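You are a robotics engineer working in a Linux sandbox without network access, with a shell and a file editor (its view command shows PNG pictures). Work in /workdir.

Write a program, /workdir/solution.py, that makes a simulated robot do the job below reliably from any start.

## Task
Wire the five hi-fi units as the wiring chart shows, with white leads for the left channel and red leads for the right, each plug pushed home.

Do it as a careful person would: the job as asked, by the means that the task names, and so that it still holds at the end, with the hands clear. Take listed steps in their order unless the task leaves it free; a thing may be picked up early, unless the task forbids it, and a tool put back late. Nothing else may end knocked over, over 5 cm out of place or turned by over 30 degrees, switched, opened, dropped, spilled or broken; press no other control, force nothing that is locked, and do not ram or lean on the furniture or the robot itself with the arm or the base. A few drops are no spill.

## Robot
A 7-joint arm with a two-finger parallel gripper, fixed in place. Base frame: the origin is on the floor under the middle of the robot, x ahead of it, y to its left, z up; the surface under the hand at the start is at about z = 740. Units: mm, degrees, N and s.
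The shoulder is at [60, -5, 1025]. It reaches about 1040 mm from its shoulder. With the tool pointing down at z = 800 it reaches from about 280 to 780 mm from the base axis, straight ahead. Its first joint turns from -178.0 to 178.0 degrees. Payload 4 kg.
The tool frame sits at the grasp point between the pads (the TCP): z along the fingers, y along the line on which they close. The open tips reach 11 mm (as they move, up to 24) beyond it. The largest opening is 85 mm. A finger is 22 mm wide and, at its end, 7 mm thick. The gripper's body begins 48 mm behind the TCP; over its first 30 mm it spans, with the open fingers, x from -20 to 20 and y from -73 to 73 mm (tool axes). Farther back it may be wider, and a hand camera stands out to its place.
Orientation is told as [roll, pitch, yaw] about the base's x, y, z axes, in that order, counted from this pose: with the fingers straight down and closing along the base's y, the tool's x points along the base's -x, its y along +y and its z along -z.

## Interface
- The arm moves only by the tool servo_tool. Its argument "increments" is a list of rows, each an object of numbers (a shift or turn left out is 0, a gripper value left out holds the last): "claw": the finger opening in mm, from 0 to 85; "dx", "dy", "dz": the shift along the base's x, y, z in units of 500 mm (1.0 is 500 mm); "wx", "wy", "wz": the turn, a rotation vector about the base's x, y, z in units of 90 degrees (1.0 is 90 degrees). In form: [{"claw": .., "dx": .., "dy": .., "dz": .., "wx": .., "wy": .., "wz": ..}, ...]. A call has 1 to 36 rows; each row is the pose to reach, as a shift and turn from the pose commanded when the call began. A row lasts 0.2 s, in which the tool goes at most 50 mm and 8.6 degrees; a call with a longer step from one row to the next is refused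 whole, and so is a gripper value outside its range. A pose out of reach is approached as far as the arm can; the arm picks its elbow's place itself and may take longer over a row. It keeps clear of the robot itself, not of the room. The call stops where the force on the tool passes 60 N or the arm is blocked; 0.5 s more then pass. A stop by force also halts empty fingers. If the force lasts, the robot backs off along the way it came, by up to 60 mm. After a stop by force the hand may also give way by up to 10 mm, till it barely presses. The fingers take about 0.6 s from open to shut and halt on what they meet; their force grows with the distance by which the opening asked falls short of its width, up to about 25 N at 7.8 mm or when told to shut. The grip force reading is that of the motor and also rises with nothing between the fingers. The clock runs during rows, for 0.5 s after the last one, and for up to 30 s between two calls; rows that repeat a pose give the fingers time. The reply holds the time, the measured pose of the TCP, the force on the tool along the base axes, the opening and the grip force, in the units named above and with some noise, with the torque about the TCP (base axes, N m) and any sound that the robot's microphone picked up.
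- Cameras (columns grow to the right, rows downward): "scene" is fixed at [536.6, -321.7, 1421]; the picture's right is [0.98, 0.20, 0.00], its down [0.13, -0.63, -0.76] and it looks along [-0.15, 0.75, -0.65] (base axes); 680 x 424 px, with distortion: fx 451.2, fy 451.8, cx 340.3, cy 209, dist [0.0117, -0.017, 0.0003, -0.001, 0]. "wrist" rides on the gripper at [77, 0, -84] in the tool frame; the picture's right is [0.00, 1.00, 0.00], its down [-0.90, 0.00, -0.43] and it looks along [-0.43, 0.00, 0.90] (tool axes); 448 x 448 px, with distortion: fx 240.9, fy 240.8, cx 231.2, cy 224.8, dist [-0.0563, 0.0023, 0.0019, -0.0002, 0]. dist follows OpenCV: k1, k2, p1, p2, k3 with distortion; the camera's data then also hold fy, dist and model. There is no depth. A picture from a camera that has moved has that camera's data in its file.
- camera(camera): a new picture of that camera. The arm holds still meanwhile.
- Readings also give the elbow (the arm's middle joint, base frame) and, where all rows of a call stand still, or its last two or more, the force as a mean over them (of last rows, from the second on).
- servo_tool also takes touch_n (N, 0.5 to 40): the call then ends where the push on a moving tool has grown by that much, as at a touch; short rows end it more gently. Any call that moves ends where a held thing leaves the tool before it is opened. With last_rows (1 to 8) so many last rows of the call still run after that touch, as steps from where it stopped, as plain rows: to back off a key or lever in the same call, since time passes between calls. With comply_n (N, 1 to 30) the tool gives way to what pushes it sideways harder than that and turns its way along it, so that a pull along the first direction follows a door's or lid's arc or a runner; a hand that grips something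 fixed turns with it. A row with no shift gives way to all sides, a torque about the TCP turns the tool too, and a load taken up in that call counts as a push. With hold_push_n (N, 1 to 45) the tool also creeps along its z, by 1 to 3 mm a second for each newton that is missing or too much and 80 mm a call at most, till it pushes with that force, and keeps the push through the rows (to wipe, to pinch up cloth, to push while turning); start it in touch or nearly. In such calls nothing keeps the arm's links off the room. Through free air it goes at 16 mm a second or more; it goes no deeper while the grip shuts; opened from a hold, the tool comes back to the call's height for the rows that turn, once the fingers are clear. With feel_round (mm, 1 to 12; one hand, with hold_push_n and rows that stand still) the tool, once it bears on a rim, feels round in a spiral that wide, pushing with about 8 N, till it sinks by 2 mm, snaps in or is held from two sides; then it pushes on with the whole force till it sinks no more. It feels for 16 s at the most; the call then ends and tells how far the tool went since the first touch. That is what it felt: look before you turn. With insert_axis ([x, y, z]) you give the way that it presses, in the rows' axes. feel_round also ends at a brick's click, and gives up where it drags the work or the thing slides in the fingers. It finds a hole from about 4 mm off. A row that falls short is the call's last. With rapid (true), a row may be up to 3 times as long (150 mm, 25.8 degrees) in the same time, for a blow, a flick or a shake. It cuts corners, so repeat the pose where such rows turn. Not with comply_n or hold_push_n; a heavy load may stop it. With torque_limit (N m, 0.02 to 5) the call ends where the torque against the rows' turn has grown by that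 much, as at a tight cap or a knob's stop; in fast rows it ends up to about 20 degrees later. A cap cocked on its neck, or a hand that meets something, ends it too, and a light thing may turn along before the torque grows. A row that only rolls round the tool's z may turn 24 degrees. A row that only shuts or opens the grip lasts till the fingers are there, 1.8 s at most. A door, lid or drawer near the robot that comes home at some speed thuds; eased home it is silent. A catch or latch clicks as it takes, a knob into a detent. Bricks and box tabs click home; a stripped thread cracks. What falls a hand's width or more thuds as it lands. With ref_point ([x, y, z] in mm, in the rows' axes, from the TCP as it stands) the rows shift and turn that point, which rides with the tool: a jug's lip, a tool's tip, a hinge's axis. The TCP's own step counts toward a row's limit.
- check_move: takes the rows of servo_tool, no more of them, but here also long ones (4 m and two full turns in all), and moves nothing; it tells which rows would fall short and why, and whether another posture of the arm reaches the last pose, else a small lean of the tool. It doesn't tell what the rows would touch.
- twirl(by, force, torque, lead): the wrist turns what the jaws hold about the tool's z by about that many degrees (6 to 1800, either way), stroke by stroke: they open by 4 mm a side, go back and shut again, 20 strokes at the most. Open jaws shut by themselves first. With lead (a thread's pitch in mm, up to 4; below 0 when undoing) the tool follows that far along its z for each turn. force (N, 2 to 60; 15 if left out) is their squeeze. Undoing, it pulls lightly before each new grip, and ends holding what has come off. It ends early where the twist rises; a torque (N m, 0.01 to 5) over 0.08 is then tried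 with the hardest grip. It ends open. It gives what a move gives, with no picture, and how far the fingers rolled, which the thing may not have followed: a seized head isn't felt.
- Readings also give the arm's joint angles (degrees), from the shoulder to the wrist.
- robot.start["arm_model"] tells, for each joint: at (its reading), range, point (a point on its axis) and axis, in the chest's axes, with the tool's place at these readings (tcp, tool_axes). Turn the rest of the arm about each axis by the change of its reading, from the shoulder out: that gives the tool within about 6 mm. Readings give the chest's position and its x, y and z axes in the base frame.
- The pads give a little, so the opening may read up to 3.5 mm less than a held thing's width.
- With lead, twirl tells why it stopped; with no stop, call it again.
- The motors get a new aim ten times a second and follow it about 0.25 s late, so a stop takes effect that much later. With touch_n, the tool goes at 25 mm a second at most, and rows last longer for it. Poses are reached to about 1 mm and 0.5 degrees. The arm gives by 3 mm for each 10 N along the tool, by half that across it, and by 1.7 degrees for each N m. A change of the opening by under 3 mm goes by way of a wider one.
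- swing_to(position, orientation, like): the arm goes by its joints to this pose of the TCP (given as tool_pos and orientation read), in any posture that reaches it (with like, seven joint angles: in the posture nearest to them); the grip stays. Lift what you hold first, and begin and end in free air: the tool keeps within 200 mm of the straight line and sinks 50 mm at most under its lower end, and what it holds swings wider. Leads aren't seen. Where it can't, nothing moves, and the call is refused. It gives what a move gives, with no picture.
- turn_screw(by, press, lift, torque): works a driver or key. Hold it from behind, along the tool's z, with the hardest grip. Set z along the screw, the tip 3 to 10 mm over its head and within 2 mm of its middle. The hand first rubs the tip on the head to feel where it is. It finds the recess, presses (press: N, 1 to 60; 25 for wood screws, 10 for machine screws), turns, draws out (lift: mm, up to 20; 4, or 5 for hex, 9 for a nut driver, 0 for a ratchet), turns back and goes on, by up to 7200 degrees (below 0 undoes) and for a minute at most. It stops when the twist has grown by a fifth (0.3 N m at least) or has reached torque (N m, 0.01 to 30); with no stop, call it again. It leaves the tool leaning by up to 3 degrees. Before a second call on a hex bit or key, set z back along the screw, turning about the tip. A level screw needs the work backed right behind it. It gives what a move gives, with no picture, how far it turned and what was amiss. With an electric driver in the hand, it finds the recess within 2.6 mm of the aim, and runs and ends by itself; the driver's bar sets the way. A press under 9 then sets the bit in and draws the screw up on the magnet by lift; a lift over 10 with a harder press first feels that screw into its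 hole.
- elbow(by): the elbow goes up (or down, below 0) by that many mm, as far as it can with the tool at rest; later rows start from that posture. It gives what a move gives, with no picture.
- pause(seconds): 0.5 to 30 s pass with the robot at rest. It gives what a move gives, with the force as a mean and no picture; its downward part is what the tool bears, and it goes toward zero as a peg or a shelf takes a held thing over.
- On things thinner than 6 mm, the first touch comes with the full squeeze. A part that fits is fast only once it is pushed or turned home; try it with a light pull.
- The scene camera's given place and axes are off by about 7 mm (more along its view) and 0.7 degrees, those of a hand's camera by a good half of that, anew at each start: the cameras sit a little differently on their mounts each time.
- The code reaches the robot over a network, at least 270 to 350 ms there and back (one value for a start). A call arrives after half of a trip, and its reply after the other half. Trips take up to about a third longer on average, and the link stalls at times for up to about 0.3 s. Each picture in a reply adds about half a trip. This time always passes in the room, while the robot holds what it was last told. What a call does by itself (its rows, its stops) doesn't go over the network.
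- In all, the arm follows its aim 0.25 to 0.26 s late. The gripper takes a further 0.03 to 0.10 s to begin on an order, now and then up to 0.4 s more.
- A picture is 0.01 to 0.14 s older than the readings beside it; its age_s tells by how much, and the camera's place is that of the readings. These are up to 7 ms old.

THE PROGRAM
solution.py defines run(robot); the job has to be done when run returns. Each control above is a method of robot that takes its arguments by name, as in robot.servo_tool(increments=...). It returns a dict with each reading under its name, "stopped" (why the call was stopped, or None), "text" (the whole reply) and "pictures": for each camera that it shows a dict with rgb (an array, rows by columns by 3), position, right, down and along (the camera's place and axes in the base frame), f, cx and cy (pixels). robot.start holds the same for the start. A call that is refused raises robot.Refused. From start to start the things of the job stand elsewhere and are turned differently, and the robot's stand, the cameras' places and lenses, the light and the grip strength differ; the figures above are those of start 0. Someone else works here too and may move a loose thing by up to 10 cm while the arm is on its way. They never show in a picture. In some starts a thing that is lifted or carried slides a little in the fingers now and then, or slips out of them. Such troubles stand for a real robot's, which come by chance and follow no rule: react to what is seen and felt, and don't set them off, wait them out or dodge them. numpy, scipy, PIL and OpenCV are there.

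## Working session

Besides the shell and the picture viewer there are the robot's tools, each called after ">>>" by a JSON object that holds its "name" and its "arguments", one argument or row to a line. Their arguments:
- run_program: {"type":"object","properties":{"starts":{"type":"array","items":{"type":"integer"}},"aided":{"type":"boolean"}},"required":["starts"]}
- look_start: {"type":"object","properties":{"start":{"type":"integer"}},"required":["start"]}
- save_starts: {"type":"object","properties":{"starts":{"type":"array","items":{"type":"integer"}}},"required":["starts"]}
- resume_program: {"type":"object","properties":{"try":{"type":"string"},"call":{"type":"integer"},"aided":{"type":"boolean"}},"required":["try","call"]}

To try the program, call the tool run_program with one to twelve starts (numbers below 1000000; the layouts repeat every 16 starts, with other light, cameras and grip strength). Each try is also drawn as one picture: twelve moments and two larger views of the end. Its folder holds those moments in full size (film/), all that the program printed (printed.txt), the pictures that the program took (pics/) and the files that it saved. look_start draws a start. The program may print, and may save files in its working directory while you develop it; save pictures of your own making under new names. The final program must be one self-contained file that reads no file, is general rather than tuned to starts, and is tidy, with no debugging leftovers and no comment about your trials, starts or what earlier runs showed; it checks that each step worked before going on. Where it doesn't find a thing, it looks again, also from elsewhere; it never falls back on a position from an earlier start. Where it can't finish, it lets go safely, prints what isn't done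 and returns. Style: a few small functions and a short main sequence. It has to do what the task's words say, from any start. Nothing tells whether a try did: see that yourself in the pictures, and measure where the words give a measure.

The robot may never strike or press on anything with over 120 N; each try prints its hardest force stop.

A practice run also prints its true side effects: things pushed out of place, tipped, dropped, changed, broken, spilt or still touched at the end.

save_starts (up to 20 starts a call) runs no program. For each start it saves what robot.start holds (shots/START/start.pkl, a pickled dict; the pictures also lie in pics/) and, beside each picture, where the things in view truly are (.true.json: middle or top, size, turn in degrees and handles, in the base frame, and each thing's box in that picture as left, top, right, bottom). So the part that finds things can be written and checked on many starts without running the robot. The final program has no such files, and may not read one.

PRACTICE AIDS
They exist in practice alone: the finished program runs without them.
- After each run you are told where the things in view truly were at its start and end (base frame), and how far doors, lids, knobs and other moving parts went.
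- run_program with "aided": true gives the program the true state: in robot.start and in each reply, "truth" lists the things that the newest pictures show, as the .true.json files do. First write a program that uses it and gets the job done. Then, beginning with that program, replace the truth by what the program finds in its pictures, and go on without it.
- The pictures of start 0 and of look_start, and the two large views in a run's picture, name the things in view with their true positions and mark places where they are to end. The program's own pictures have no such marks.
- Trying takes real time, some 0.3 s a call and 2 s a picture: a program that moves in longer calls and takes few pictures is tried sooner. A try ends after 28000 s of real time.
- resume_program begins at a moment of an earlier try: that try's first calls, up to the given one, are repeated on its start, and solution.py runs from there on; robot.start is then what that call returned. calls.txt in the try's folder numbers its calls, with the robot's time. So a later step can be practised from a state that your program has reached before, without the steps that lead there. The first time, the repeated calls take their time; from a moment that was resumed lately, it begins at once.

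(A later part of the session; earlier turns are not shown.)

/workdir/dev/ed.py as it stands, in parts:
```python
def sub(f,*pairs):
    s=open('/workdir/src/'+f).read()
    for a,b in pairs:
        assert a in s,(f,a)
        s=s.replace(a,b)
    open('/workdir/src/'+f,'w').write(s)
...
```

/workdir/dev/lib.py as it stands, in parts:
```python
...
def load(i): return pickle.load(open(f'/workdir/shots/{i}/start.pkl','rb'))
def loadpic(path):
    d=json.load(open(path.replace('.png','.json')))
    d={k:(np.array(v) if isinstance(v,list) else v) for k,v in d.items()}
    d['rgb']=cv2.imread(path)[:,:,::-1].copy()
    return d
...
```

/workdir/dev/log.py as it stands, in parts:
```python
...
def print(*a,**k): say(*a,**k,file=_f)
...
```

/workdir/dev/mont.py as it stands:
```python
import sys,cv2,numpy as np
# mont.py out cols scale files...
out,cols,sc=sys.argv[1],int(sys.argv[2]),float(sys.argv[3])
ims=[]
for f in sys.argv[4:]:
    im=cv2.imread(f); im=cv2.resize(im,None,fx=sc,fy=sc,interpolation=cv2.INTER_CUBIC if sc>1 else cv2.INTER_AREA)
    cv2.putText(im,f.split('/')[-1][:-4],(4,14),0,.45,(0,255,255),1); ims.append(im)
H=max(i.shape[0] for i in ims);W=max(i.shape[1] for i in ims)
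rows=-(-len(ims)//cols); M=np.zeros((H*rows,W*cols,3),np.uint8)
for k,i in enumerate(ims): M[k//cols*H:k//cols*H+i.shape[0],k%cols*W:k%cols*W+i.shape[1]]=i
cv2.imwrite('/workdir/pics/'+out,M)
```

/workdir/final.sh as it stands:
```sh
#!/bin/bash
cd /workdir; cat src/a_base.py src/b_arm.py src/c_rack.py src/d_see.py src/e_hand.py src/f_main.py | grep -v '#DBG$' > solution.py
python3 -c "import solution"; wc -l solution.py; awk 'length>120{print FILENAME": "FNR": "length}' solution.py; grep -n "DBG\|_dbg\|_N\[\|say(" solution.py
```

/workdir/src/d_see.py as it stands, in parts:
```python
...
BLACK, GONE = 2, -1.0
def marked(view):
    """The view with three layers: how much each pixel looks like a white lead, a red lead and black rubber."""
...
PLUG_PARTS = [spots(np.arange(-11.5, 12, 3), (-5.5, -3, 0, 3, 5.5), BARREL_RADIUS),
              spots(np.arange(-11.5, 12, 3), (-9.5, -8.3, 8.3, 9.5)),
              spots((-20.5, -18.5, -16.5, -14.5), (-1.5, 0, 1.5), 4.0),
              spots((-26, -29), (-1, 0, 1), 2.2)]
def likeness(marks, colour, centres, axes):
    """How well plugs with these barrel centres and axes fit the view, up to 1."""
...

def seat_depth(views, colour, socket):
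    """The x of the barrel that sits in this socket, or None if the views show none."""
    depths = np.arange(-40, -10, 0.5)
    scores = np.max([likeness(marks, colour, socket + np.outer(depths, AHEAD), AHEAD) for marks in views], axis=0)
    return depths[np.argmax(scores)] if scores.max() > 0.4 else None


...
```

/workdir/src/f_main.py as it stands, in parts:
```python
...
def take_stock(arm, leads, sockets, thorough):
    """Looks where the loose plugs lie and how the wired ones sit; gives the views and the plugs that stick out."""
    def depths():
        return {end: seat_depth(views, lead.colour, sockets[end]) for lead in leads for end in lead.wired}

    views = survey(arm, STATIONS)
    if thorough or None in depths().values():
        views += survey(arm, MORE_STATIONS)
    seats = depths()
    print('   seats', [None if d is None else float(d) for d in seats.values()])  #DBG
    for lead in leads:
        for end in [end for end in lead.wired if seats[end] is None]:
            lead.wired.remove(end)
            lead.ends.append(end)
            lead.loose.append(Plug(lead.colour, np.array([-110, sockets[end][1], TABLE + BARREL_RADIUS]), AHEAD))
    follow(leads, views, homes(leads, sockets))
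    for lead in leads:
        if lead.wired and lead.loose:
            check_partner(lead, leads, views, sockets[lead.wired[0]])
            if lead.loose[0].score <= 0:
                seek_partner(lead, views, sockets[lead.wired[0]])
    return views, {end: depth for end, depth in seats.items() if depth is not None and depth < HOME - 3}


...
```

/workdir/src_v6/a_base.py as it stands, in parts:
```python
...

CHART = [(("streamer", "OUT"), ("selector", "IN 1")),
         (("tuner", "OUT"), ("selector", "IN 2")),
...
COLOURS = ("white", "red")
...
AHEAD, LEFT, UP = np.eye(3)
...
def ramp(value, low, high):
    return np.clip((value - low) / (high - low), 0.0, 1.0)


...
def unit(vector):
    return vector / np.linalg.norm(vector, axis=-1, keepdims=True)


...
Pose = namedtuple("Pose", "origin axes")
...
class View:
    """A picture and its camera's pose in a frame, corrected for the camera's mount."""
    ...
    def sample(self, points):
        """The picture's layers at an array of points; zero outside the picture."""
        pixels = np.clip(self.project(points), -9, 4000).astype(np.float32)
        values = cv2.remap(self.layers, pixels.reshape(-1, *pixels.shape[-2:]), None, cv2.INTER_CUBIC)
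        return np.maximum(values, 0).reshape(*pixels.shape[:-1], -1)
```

View /workdir/pics/a.png

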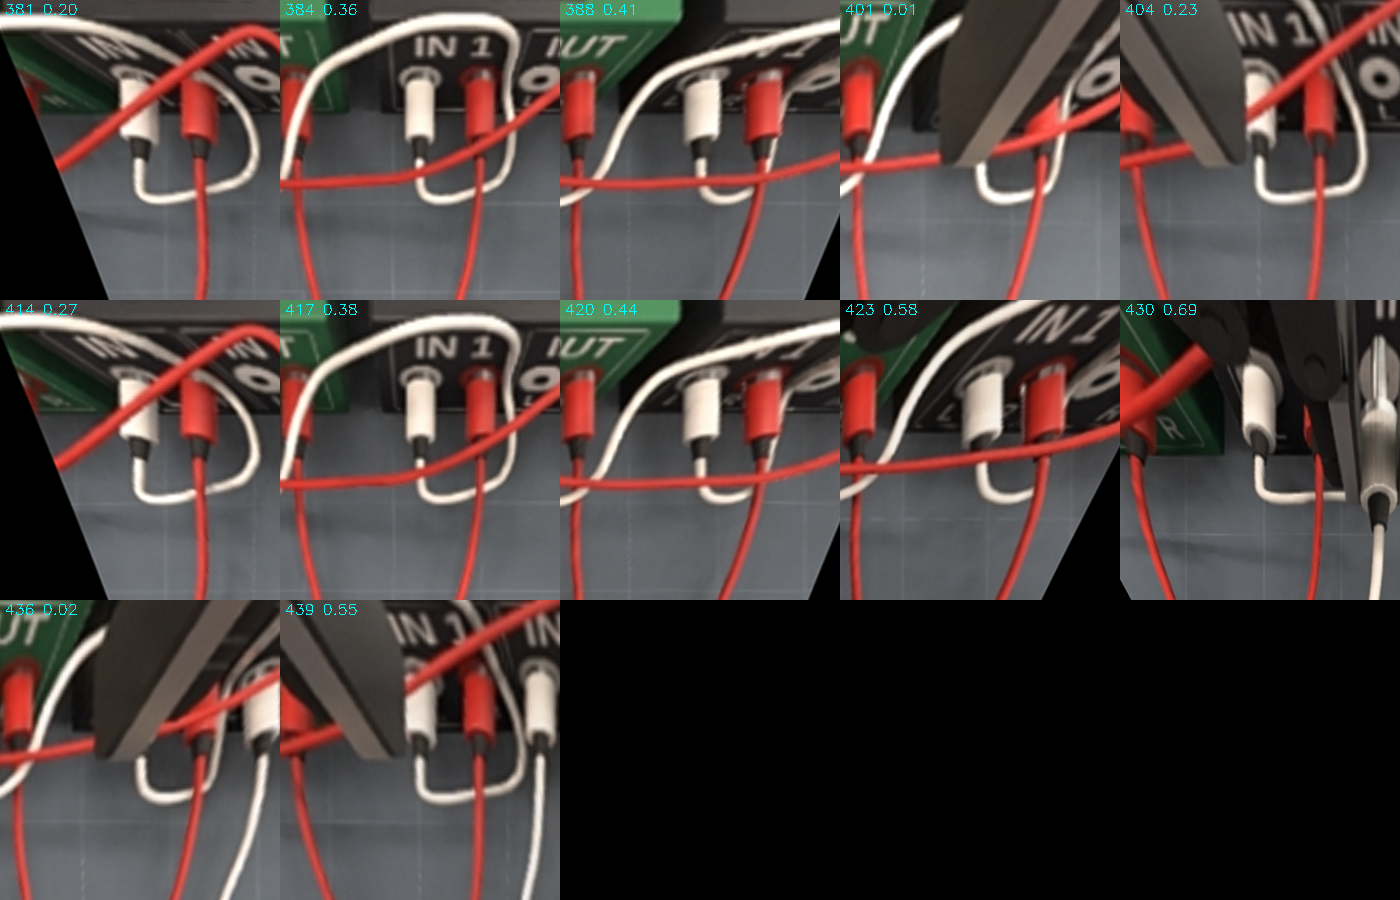

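```bash
cd /workdir && cat > dev/surv.py <<'EOF'
import sys,pickle,glob,json,re; sys.path.insert(0,'/workdir/dev')
exec(''.join(open('/workdir/src/'+f).read() for f in ('a_base.py','b_arm.py','c_rack.py','d_see.py')))
from lib import loadpic
def surveys(run):
    D=pickle.load(open(f'/workdir/runs/{run}/d.pkl','rb')); frame=Pose(*D['frame'])
    calls=[int(x) for x in re.findall(r'#(\d+) pic',open(f'/workdir/runs/{run}/log.txt').read())]
    files=sorted([f for f in glob.glob(f'/workdir/runs/{run}/pics/*wrist.png') if '/000_' not in f],key=lambda f:int(f.split('/')[-1].split('_')[0]))
    assert len(calls)==len(files),(len(calls),len(files))
    for s in D['survey']:
        fs=[f for c,f in zip(calls,files) if c<=s['call']][-s['n']:]
        yield D,s,[marked(View(loadpic(f),frame,D['mount'])) for f in fs]
EOF
cat > dev/t_seat3.py <<'EOF'
exec(open('/workdir/dev/surv.py').read())
def parts(marks,colour,centres,axes):
    aside = unit(np.cross(marks.eye - centres, axes))
    frames = np.stack(np.broadcast_arrays(axes, aside, np.cross(axes, aside)), -2)
    barrel, flanks, boot, cable = (marks.sample(centres[..., None, :] + part @ frames).mean(-2) for part in PLUG_PARTS)
    k = COLOURS.index(colour)
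    a=(barrel[..., k] - 0.6 * flanks[..., k]); b=(0.6 + 0.4 * boot[..., BLACK] - 0.4 * boot[..., k]); c=(0.5 + 0.5 * ramp(cable[..., k], 0, 0.7))
    return a*b*c,a*b,a
xs=np.arange(-40,-10,.5)
for run in sys.argv[1:]:
    full=[];emp=[]
    for D,s,views in surveys(run):
        wired={e for l in s['leads'] for e in l[3]}
        if '3209' in run and s['att']>5: wired.add(('selector','IN 1','white'))
        for name,p in D['sockets'].items():
            sc=np.array([parts(m,name[2],p+np.outer(xs,AHEAD),AHEAD) for m in views]).max(0)
            (full if name in wired else emp).append([s['att'],len(views),p[1],*sc.max(1),*xs[sc.argmax(1)]])
    full=np.array(full);emp=np.array(emp); np.set_printoptions(precision=2,suppress=True,linewidth=150)
    print(run,len(full),len(emp)); 
    for n in (3,7):
        f=full[full[:,1]==n]
        if len(f): print('full',n,len(f)); print(f[np.argsort(f[:,4])[:5]]); print(np.percentile(f[:,6:],[0,1,50,99,100],axis=0))
    print('empty'); print(emp[np.argsort(-emp[:,4])[:6]])
EOF
python3 dev/t_seat3.py 029_start3204 029_start3209
```

```text
029_start3204 195 285
full 3 195
[[ 30.     3.   105.3    0.58   0.58   0.62 -16.   -16.   -17.  ]
 [ 29.     3.   166.87   0.61   0.61   0.82 -18.   -18.   -13.  ]
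 [ 21.     3.   166.87   0.61   0.61   0.81 -18.   -18.   -13.5 ]
 [ 19.     3.   166.87   0.61   0.61   0.82 -18.   -18.   -12.5 ]
 [ 30.     3.   166.87   0.61   0.61   0.83 -17.5  -17.5  -13.  ]]
[[-19.5  -19.5  -20.  ]
 [-19.5  -19.5  -19.53]
 [-18.   -18.   -17.5 ]
 [-15.5  -16.   -12.5 ]
 [-15.5  -15.5  -12.5 ]]
empty
[[   5.      3.   -227.87    0.15    0.31    0.32  -10.5   -10.5   -10.5 ]
 [  18.      3.   -227.87    0.15    0.31    0.33  -10.5   -10.5   -10.5 ]
 [  20.      3.   -227.87    0.15    0.31    0.33  -10.5   -10.5   -10.5 ]
 [   2.      3.    -44.88    0.15    0.31    0.33  -10.5   -10.5   -10.5 ]
 [  14.      3.   -227.87    0.15    0.31    0.33  -10.5   -10.5   -10.5 ]
 [  15.      3.    -44.88    0.15    0.3     0.33  -10.5   -10.5   -10.5 ]]
029_start3209 390 362
full 3 155
[[ 42.     3.   107.37   0.24   0.27   0.43 -19.   -17.5  -17.5 ]
 [ 40.     3.   107.37   0.25   0.27   0.44 -19.5  -16.5  -15.5 ]
 [ 19.     3.   107.37   0.27   0.27   0.29 -18.5  -18.5  -18.5 ]
 [ 41.     3.   107.37   0.24   0.28   0.45 -19.5  -16.   -17.  ]
 [ 39.     3.   107.37   0.28   0.3    0.48 -18.   -16.   -14.5 ]]
[[-19.5  -18.5  -21.  ]
 [-19.23 -18.5  -20.5 ]
 [-17.5  -17.5  -18.  ]
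 [-15.77 -16.   -15.  ]
 [-15.5  -16.   -14.5 ]]
full 7 235
[[ 45.     7.    47.37   0.41   0.41   0.45 -17.5  -17.5  -17.5 ]
 [ 20.     7.   107.37   0.38   0.45   0.5  -18.   -17.5  -17.5 ]
 [ 43.     7.    47.37   0.43   0.45   0.48 -17.5  -17.5  -17.5 ]
 [ 22.     7.   107.37   0.42   0.45   0.48 -17.5  -17.5  -17.5 ]
 [ 46.     7.    47.37   0.47   0.47   0.52 -17.5  -17.5  -17.5 ]]
[[-19.   -19.   -20.  ]
 [-18.5  -18.5  -19.5 ]
 [-17.5  -17.5  -17.5 ]
 [-15.5  -16.5  -14.17]
 [-15.   -16.5  -14.  ]]
empty
[[  19.      3.   -225.6     0.19    0.37    0.38  -10.5   -10.5   -10.5 ]
 [  19.      3.    -42.72    0.18    0.37    0.39  -10.5   -10.5   -10.5 ]
 [  19.      3.   -134.14    0.18    0.37    0.42  -10.5   -10.5   -10.5 ]
 [  11.      3.   -285.51    0.18    0.36    0.38  -10.5   -10.5   -10.5 ]
 [  32.      7.   -285.51    0.18    0.36    0.37  -10.5   -10.5   -10.5 ]
 [  11.      3.   -134.14    0.18    0.36    0.4   -10.5   -10.5   -10.5 ]]
```

```bash
cd /workdir && sed -i 's/xs=np.arange(-40,-10,.5)/xs=np.arange(-40,-15.4,.5)/' dev/t_seat3.py && python3 dev/t_seat3.py 029_start3204 029_start3209 | grep -A7 -E "empty|full 7"; python3 dev/verify.py v.png 029_start3204 029_start3209
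```

```text
empty
[[   8.      3.     45.24    0.15    0.27    0.33  -15.5   -40.    -39.5 ]
 [   7.      3.     45.24    0.16    0.23    0.28  -16.    -39.5   -38.5 ]
 [  14.      3.   -227.87    0.11    0.22    0.26  -16.    -16.    -16.  ]
 [   5.      3.   -227.87    0.11    0.22    0.25  -16.    -16.    -16.  ]
 [  20.      3.   -227.87    0.11    0.22    0.26  -15.5   -15.5   -15.5 ]
 [  18.      3.   -227.87    0.11    0.21    0.25  -15.5   -15.5   -15.5 ]]
029_start3209 390 362
--
full 7 235
[[ 45.     7.    47.37   0.41   0.41   0.45 -17.5  -17.5  -17.5 ]
 [ 20.     7.   107.37   0.38   0.45   0.5  -18.   -17.5  -17.5 ]
 [ 43.     7.    47.37   0.43   0.45   0.48 -17.5  -17.5  -17.5 ]
 [ 22.     7.   107.37   0.42   0.45   0.48 -17.5  -17.5  -17.5 ]
 [ 46.     7.    47.37   0.47   0.47   0.52 -17.5  -17.5  -17.5 ]]
[[-19.   -19.   -20.  ]
 [-18.5  -18.5  -19.83]
--
empty
[[  19.      3.   -225.6     0.13    0.26    0.3   -15.5   -15.5   -15.5 ]
 [  23.      7.   -285.51    0.13    0.26    0.3   -15.5   -15.5   -15.5 ]
 [  19.      3.   -285.51    0.13    0.26    0.3   -15.5   -15.5   -15.5 ]
 [  20.      7.   -285.51    0.13    0.26    0.29  -15.5   -15.5   -15.5 ]
 [  34.      7.   -285.51    0.13    0.25    0.29  -15.5   -15.5   -15.5 ]
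 [  32.      7.   -285.51    0.13    0.25    0.28  -15.5   -15.5   -15.5 ]]
```

View /workdir/pics/v.png

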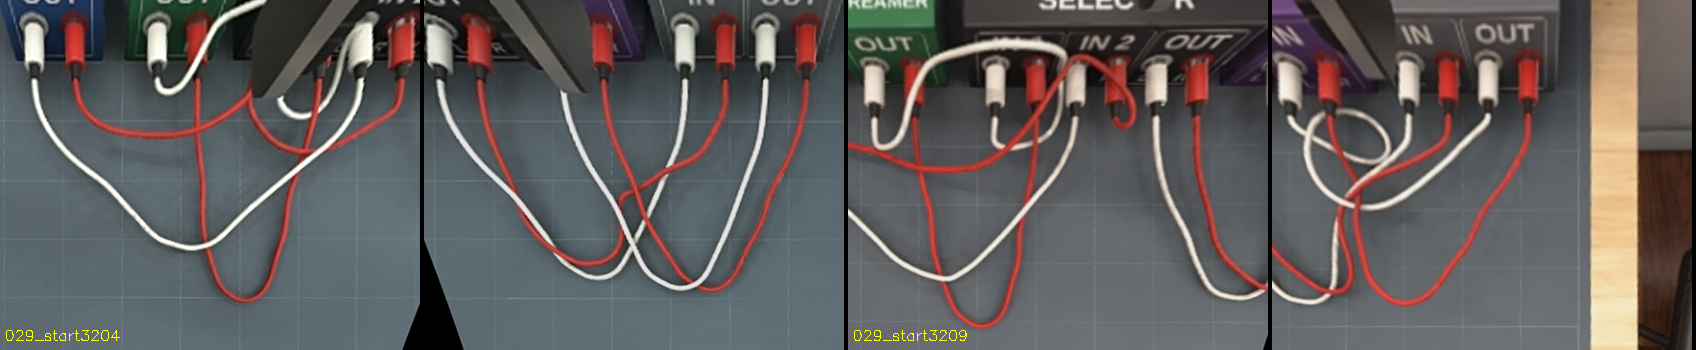

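```bash
cd /workdir && R=runs/029_start3204; awk '/^MOVE 8 /,/^MOVE 10 /' $R/log.txt | grep -v " pic$" | sed -E 's/ q \[[^]]*\]//; s/the force on the tool changed.*/touch/' | cut -c1-170; cat dev/around.py | head -20
```

```text
MOVE 8 t 411.4 red [-79.  56.] -2 0.79 ('streamer', 'OUT', 'red') 167
  #221 servo_tool t=416 [444.7, 378.8, 871.9] [-0.6, 0.1, 43.0] F [0.8, 0.0, 0.0] gap 23.0 
   landing [0.0, 0.0, 0.0, 23.0, 1.0, 0.0]
  #224 servo_tool t=420 [420.8, 358.0, 804.0] [-0.2, -9.9, 47.1] F [-0.1, -0.7, -0.1] gap 23.0 
  #225 servo_tool t=425 [427.4, 362.8, 765.6] [-0.2, -9.9, 47.1] F [-0.6, -0.4, 0.1] gap 23.0 stopped in row 20: touch
   touch 0.2 [ 0.2 -0.   0. ]
  #226 servo_tool t=427 [427.6, 362.9, 765.9] [-0.2, -10.0, 47.1] F [-0.21, 0.49, 0.94] gap 13.9 
  #227 servo_tool t=431 [396.9, 329.4, 816.5] [-0.1, -1.0, 46.9] F [0.8, -0.8, 0.0] gap 13.9 
  #228 servo_tool t=434 [352.9, 446.8, 820.9] [-0.1, -9.9, 45.0] F [0.5, -0.3, 0.3] gap 13.9 
   slid [0.5 0.1 0.4] [54, 49, 43]
  #230 servo_tool t=439 [382.4, 476.4, 793.5] [0.1, -9.5, 45.2] F [-2.9, -2.4, -0.4] gap 13.9 
  #231 servo_tool t=442 [390.6, 484.4, 792.2] [-0.2, -9.0, 45.4] F [-0.5, -1.0, -2.3] gap 13.9 stopped in row 13: touch
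   pushed [-19.4   0.4  -1.8] False
   slid [-1.  -0.2  1.9] [54, 47, 27]
  #233 servo_tool t=444 [388.9, 482.7, 792.8] [0.2, -8.9, 45.1] F [-2.4, -2.5, -1.4] gap 13.9 stopped in row 3: touch
  #234 servo_tool t=447 [390.7, 484.8, 792.8] [-0.5, -7.8, 45.2] F [-1.1, -1.1, -1.5] gap 13.9 stopped in row 8: touch
   pushed [-20.4   0.5  -1.4] False
   slid [0.5 0.  0.4] [61, 52, 26]
  #236 servo_tool t=449 [389.5, 483.4, 792.9] [-0.1, -8.0, 44.9] F [-2.0, -2.6, 0.7] gap 13.9 stopped in row 3: touch
  #237 servo_tool t=451 [391.1, 485.0, 792.7] [-0.3, -7.5, 45.2] F [-1.6, -1.9, -2.1] gap 13.9 stopped in row 9: touch
   pushed [-19.6   0.5  -4.6] False
   slid [-0.2 -0.1  0.8] [69, 57, 29]
  #239 servo_tool t=453 [389.9, 483.9, 792.9] [-0.4, -7.4, 45.1] F [-1.5, -2.5, -1.8] gap 13.9 stopped in row 2: touch
  #240 servo_tool t=456 [391.3, 485.7, 792.1] [-0.5, -6.9, 45.2] F [-0.7, -0.2, -3.6] gap 13.9 stopped in row 7: touch
   pushed [-19.4   0.7   0.7] False
   slid [-0.8  0.1  1.1] [62, 57, 21]
  #242 servo_tool t=458 [390.8, 485.1, 792.6] [-0.2, -6.9, 44.9] F [0.1, -0.4, -3.6] gap 13.9 stopped in row 3: touch
  #243 servo_tool t=460 [391.5, 485.8, 792.9] [-0.1, -5.6, 45.0] F [-0.1, -0.6, -3.1] gap 13.9 stopped in row 7: touch
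   pushed [-20.4  -1.7  -1.4] False
   slid [ 0.5  0.  -0.4] [67, 60, 19]
  #245 servo_tool t=462 [389.6, 483.6, 792.9] [-0.1, -6.2, 45.2] F [-4.8, -4.5, 1.0] gap 13.9 stopped in row 3: touch
  #246 servo_tool t=465 [392.4, 486.6, 791.9] [-0.4, -5.2, 45.0] F [-1.0, -1.7, -3.6] gap 13.9 stopped in row 10: touch
   pushed [-18.8   3.1  -2.4] False
  #247 servo_tool t=467 [386.7, 480.1, 793.1] [0.1, -6.4, 45.0] F [-3.3, -1.4, -2.5] gap 13.9 stopped in row 5: touch
  #248 servo_tool t=468 [386.8, 480.3, 793.3] [0.1, -6.2, 44.9] F [-2.8, -3.3, -1.0] gap 13.9 stopped in row 2: touch
Trying again: the plug did not go in.
  #249 servo_tool t=470 [387.5, 480.3, 793.7] [0.1, -6.3, 44.8] F [0.74, -0.57, -0.21] gap 26.1 
  #250 servo_tool t=475 [388.3, 481.3, 868.4] [0.1, -6.2, 44.9] F [0.7, 0.1, -1.2] gap 26.4 
  #252 servo_tool t=478 [250.2, 445.6, 937.6] [-0.5, -0.2, 44.8] F [-0.1, 0.1, 0.7] gap 85.1 
  #255 servo_tool t=481 [418.7, 275.3, 938.2] [-0.1, 0.0, 44.9] F [-0.7, 0.6, -0.1] gap 85.1 
  #258 servo_tool t=485 [586.9, 107.4, 941.2] [-0.2, 0.0, 44.9] F [0.1, 0.3, -0.5] gap 85.1 
  #261 servo_tool t=488 [687.0, 119.2, 940.5] [-0.2, 0.0, 44.9] F [-0.2, 0.2, 0.0] gap 85.1 
  #264 servo_tool t=491 [554.1, 252.5, 941.8] [-0.4, 0.0, 44.9] F [0.9, -0.4, -0.6] gap 85.1 
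  #267 servo_tool t=494 [397.1, 410.6, 944.0] [-0.4, 0.0, 44.8] F [0.2, 0.4, 0.4] gap 85.1 
  #270 servo_tool t=497 [264.9, 544.3, 941.8] [-0.2, 0.1, 45.3] F [0.2, 0.0, -0.2] gap 85.1 
   seats [-15.5, -18.0, -29.0]
   moved red [-78.  15.] [-86.  21.] -41 0.89
AGAIN ('streamer', 'OUT', 'red')
  #273 servo_tool t=506 [370.2, 466.9, 871.5] [0.1, -10.0, 45.4] F [-0.3, -0.4, -0.8] gap 24.6 
  #274 servo_tool t=510 [382.1, 475.7, 792.2] [0.1, -9.9, 45.4] F [-0.2, -2.3, 0.9] gap 24.6 
  #275 servo_tool t=512 [381.5, 476.0, 792.2] [0.2, -9.9, 44.8] F [-0.6, -0.2, 0.19] gap 14.0 
  #276 servo_tool t=515 [389.9, 483.9, 791.9] [0.1, -9.2, 45.0] F [-1.0, 0.2, 0.5] gap 14.0 heard: snap | stopped in row 12: touch
  #277 servo_tool t=518 [383.2, 477.3, 863.4] [0.1, -10.0, 45.0] F [-0.6, 0.1, 0.9] gap 23.8 
  #279 servo_tool t=520 [249.0, 443.9, 940.8] [0.0, -0.7, 44.9] F [0.2, -0.2, 0.0] gap 84.8 
  #282 servo_tool t=523 [418.3, 276.0, 941.2] [0.3, -0.4, 45.0] F [-0.2, 0.5, 0.7] gap 84.8 
  #285 servo_tool t=527 [588.1, 105.4, 939.4] [0.0, -0.4, 45.0] F [0.5, -0.6, 0.9] gap 84.8 
   seats [-15.5, -17.5, -16.0]
MOVE 10 t 527.3 red [-85.  23.] -39 0.81 ('selector', 'IN 1', 'red') 75
import sys,glob,json,cv2,numpy as np
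# around.py out run:from:to ...
ims=[]
for a in sys.argv[2:]:
    r,i,j=a.split(':'); i,j=int(i),int(j)
    L=[l.split() for l in open(f'/workdir/runs/{r}/calls.txt') if l[0].isdigit()]
    cams=[int(l[0]) for l in L if l[3]=='camera']
    js=sorted(glob.glob(f'/workdir/runs/{r}/pics/*_wrist.png'),key=lambda j:int(j.split('/')[-1].split('_')[0]))[-len(cams):]
    print(r,len(cams),len(js),[(l[0],l[1],l[3][:3]) for l in L if i<=int(l[0])<=j])
    for c,f in zip(cams,js):
        if i<=c<=j:
            im=cv2.imread(f)[::-1,::-1][60:400,60:380].copy(); cv2.putText(im,f'{r[-4:]} #{c}',(4,14),0,.5,(0,255,255),1); ims.append(im)
while len(ims)%5: ims.append(ims[0]*0)
cv2.imwrite('/workdir/pics/'+sys.argv[1],np.vstack([np.hstack(ims[i:i+5]) for i in range(0,len(ims),5)]))
```

```bash
cd /workdir && python3 dev/around.py a.png 029_start3204:178:198; python3 dev/mont.py b.png 2 1 runs/029_start3204/s08.jpg runs/029_start3204/s10.jpg
```

```text
029_start3204 156 156 [('178', '333.9', 'cam'), ('179', '335.0', 'che'), ('180', '337.1', 'ser'), ('181', '341.9', 'ser'), ('182', '343.3', 'ser'), ('183', '348.5', 'ser'), ('184', '348.8', 'cam'), ('185', '353.1', 'ser'), ('186', '353.6', 'cam'), ('187', '357.2', 'ser'), ('188', '360.9', 'ser'), ('189', '364.0', 'ser'), ('190', '364.3', 'che'), ('191', '366.9', 'ser'), ('192', '367.3', 'cam'), ('193', '367.9', 'che'), ('194', '370.7', 'ser'), ('195', '371.0', 'cam'), ('196', '371.6', 'che'), ('197', '373.9', 'ser'), ('198', '374.2', 'cam')]
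```

View /workdir/pics/a.png

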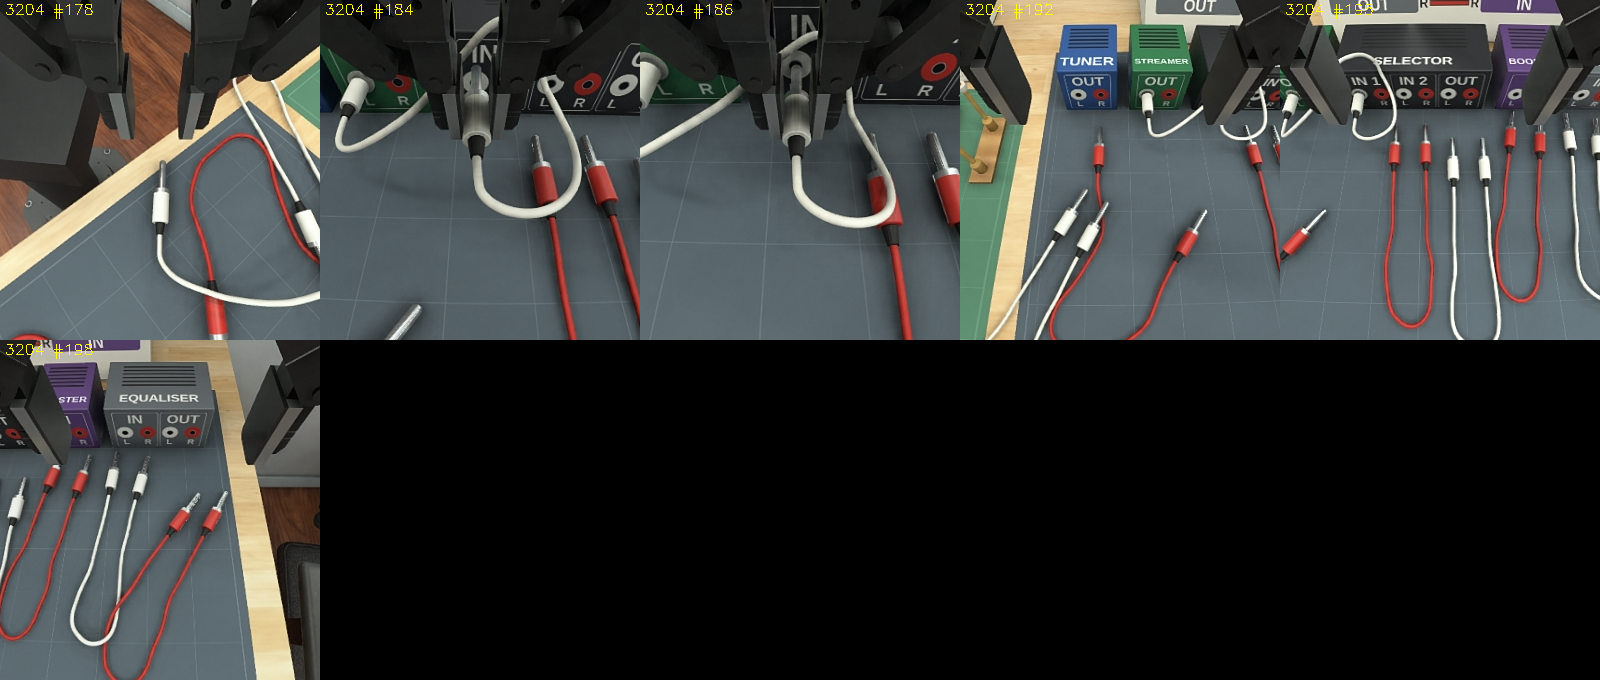

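```bash
cd /workdir && cat > /tmp/e2.py <<'EOF'
import sys; sys.path.insert(0,'/workdir/dev')
from ed import *
sub('d_see.py',
('''def seat_depth(views, colour, socket):
    """The x of the barrel that sits in this socket, or None if the views show none."""
    depths = np.arange(-40, -10, 0.5)
''','''def seat_depth(views, colour, socket, least):
    """The x of the barrel that sits in this socket, or None if no view shows one with at least this likeness."""
    depths = np.arange(-40, -15, 0.5)
'''),
("if scores.max() > 0.4 else None","if scores.max() > least else None"))
sub('f_main.py',
('''    def depths():
        return {end: seat_depth(views, lead.colour, sockets[end]) for''','''    def depths(least):
        return {end: seat_depth(views, lead.colour, sockets[end], least) for'''),
("None in depths().values()","None in depths(0.4).values()"),
("seats = depths()","seats = depths(0.28)"))
EOF
python3 /tmp/e2.py; ./final.sh; python3 -m pyflakes solution.py 2>&1 | head; cp solution.py dev/sol_final4.py; rm -rf src_v7; cp -r src src_v7; df -h /workdir | tail -1
```

```text
1082 solution.py
python3.13: No module named pyflakes
/dev/vda        252G  2.1G   80G   3% /
```

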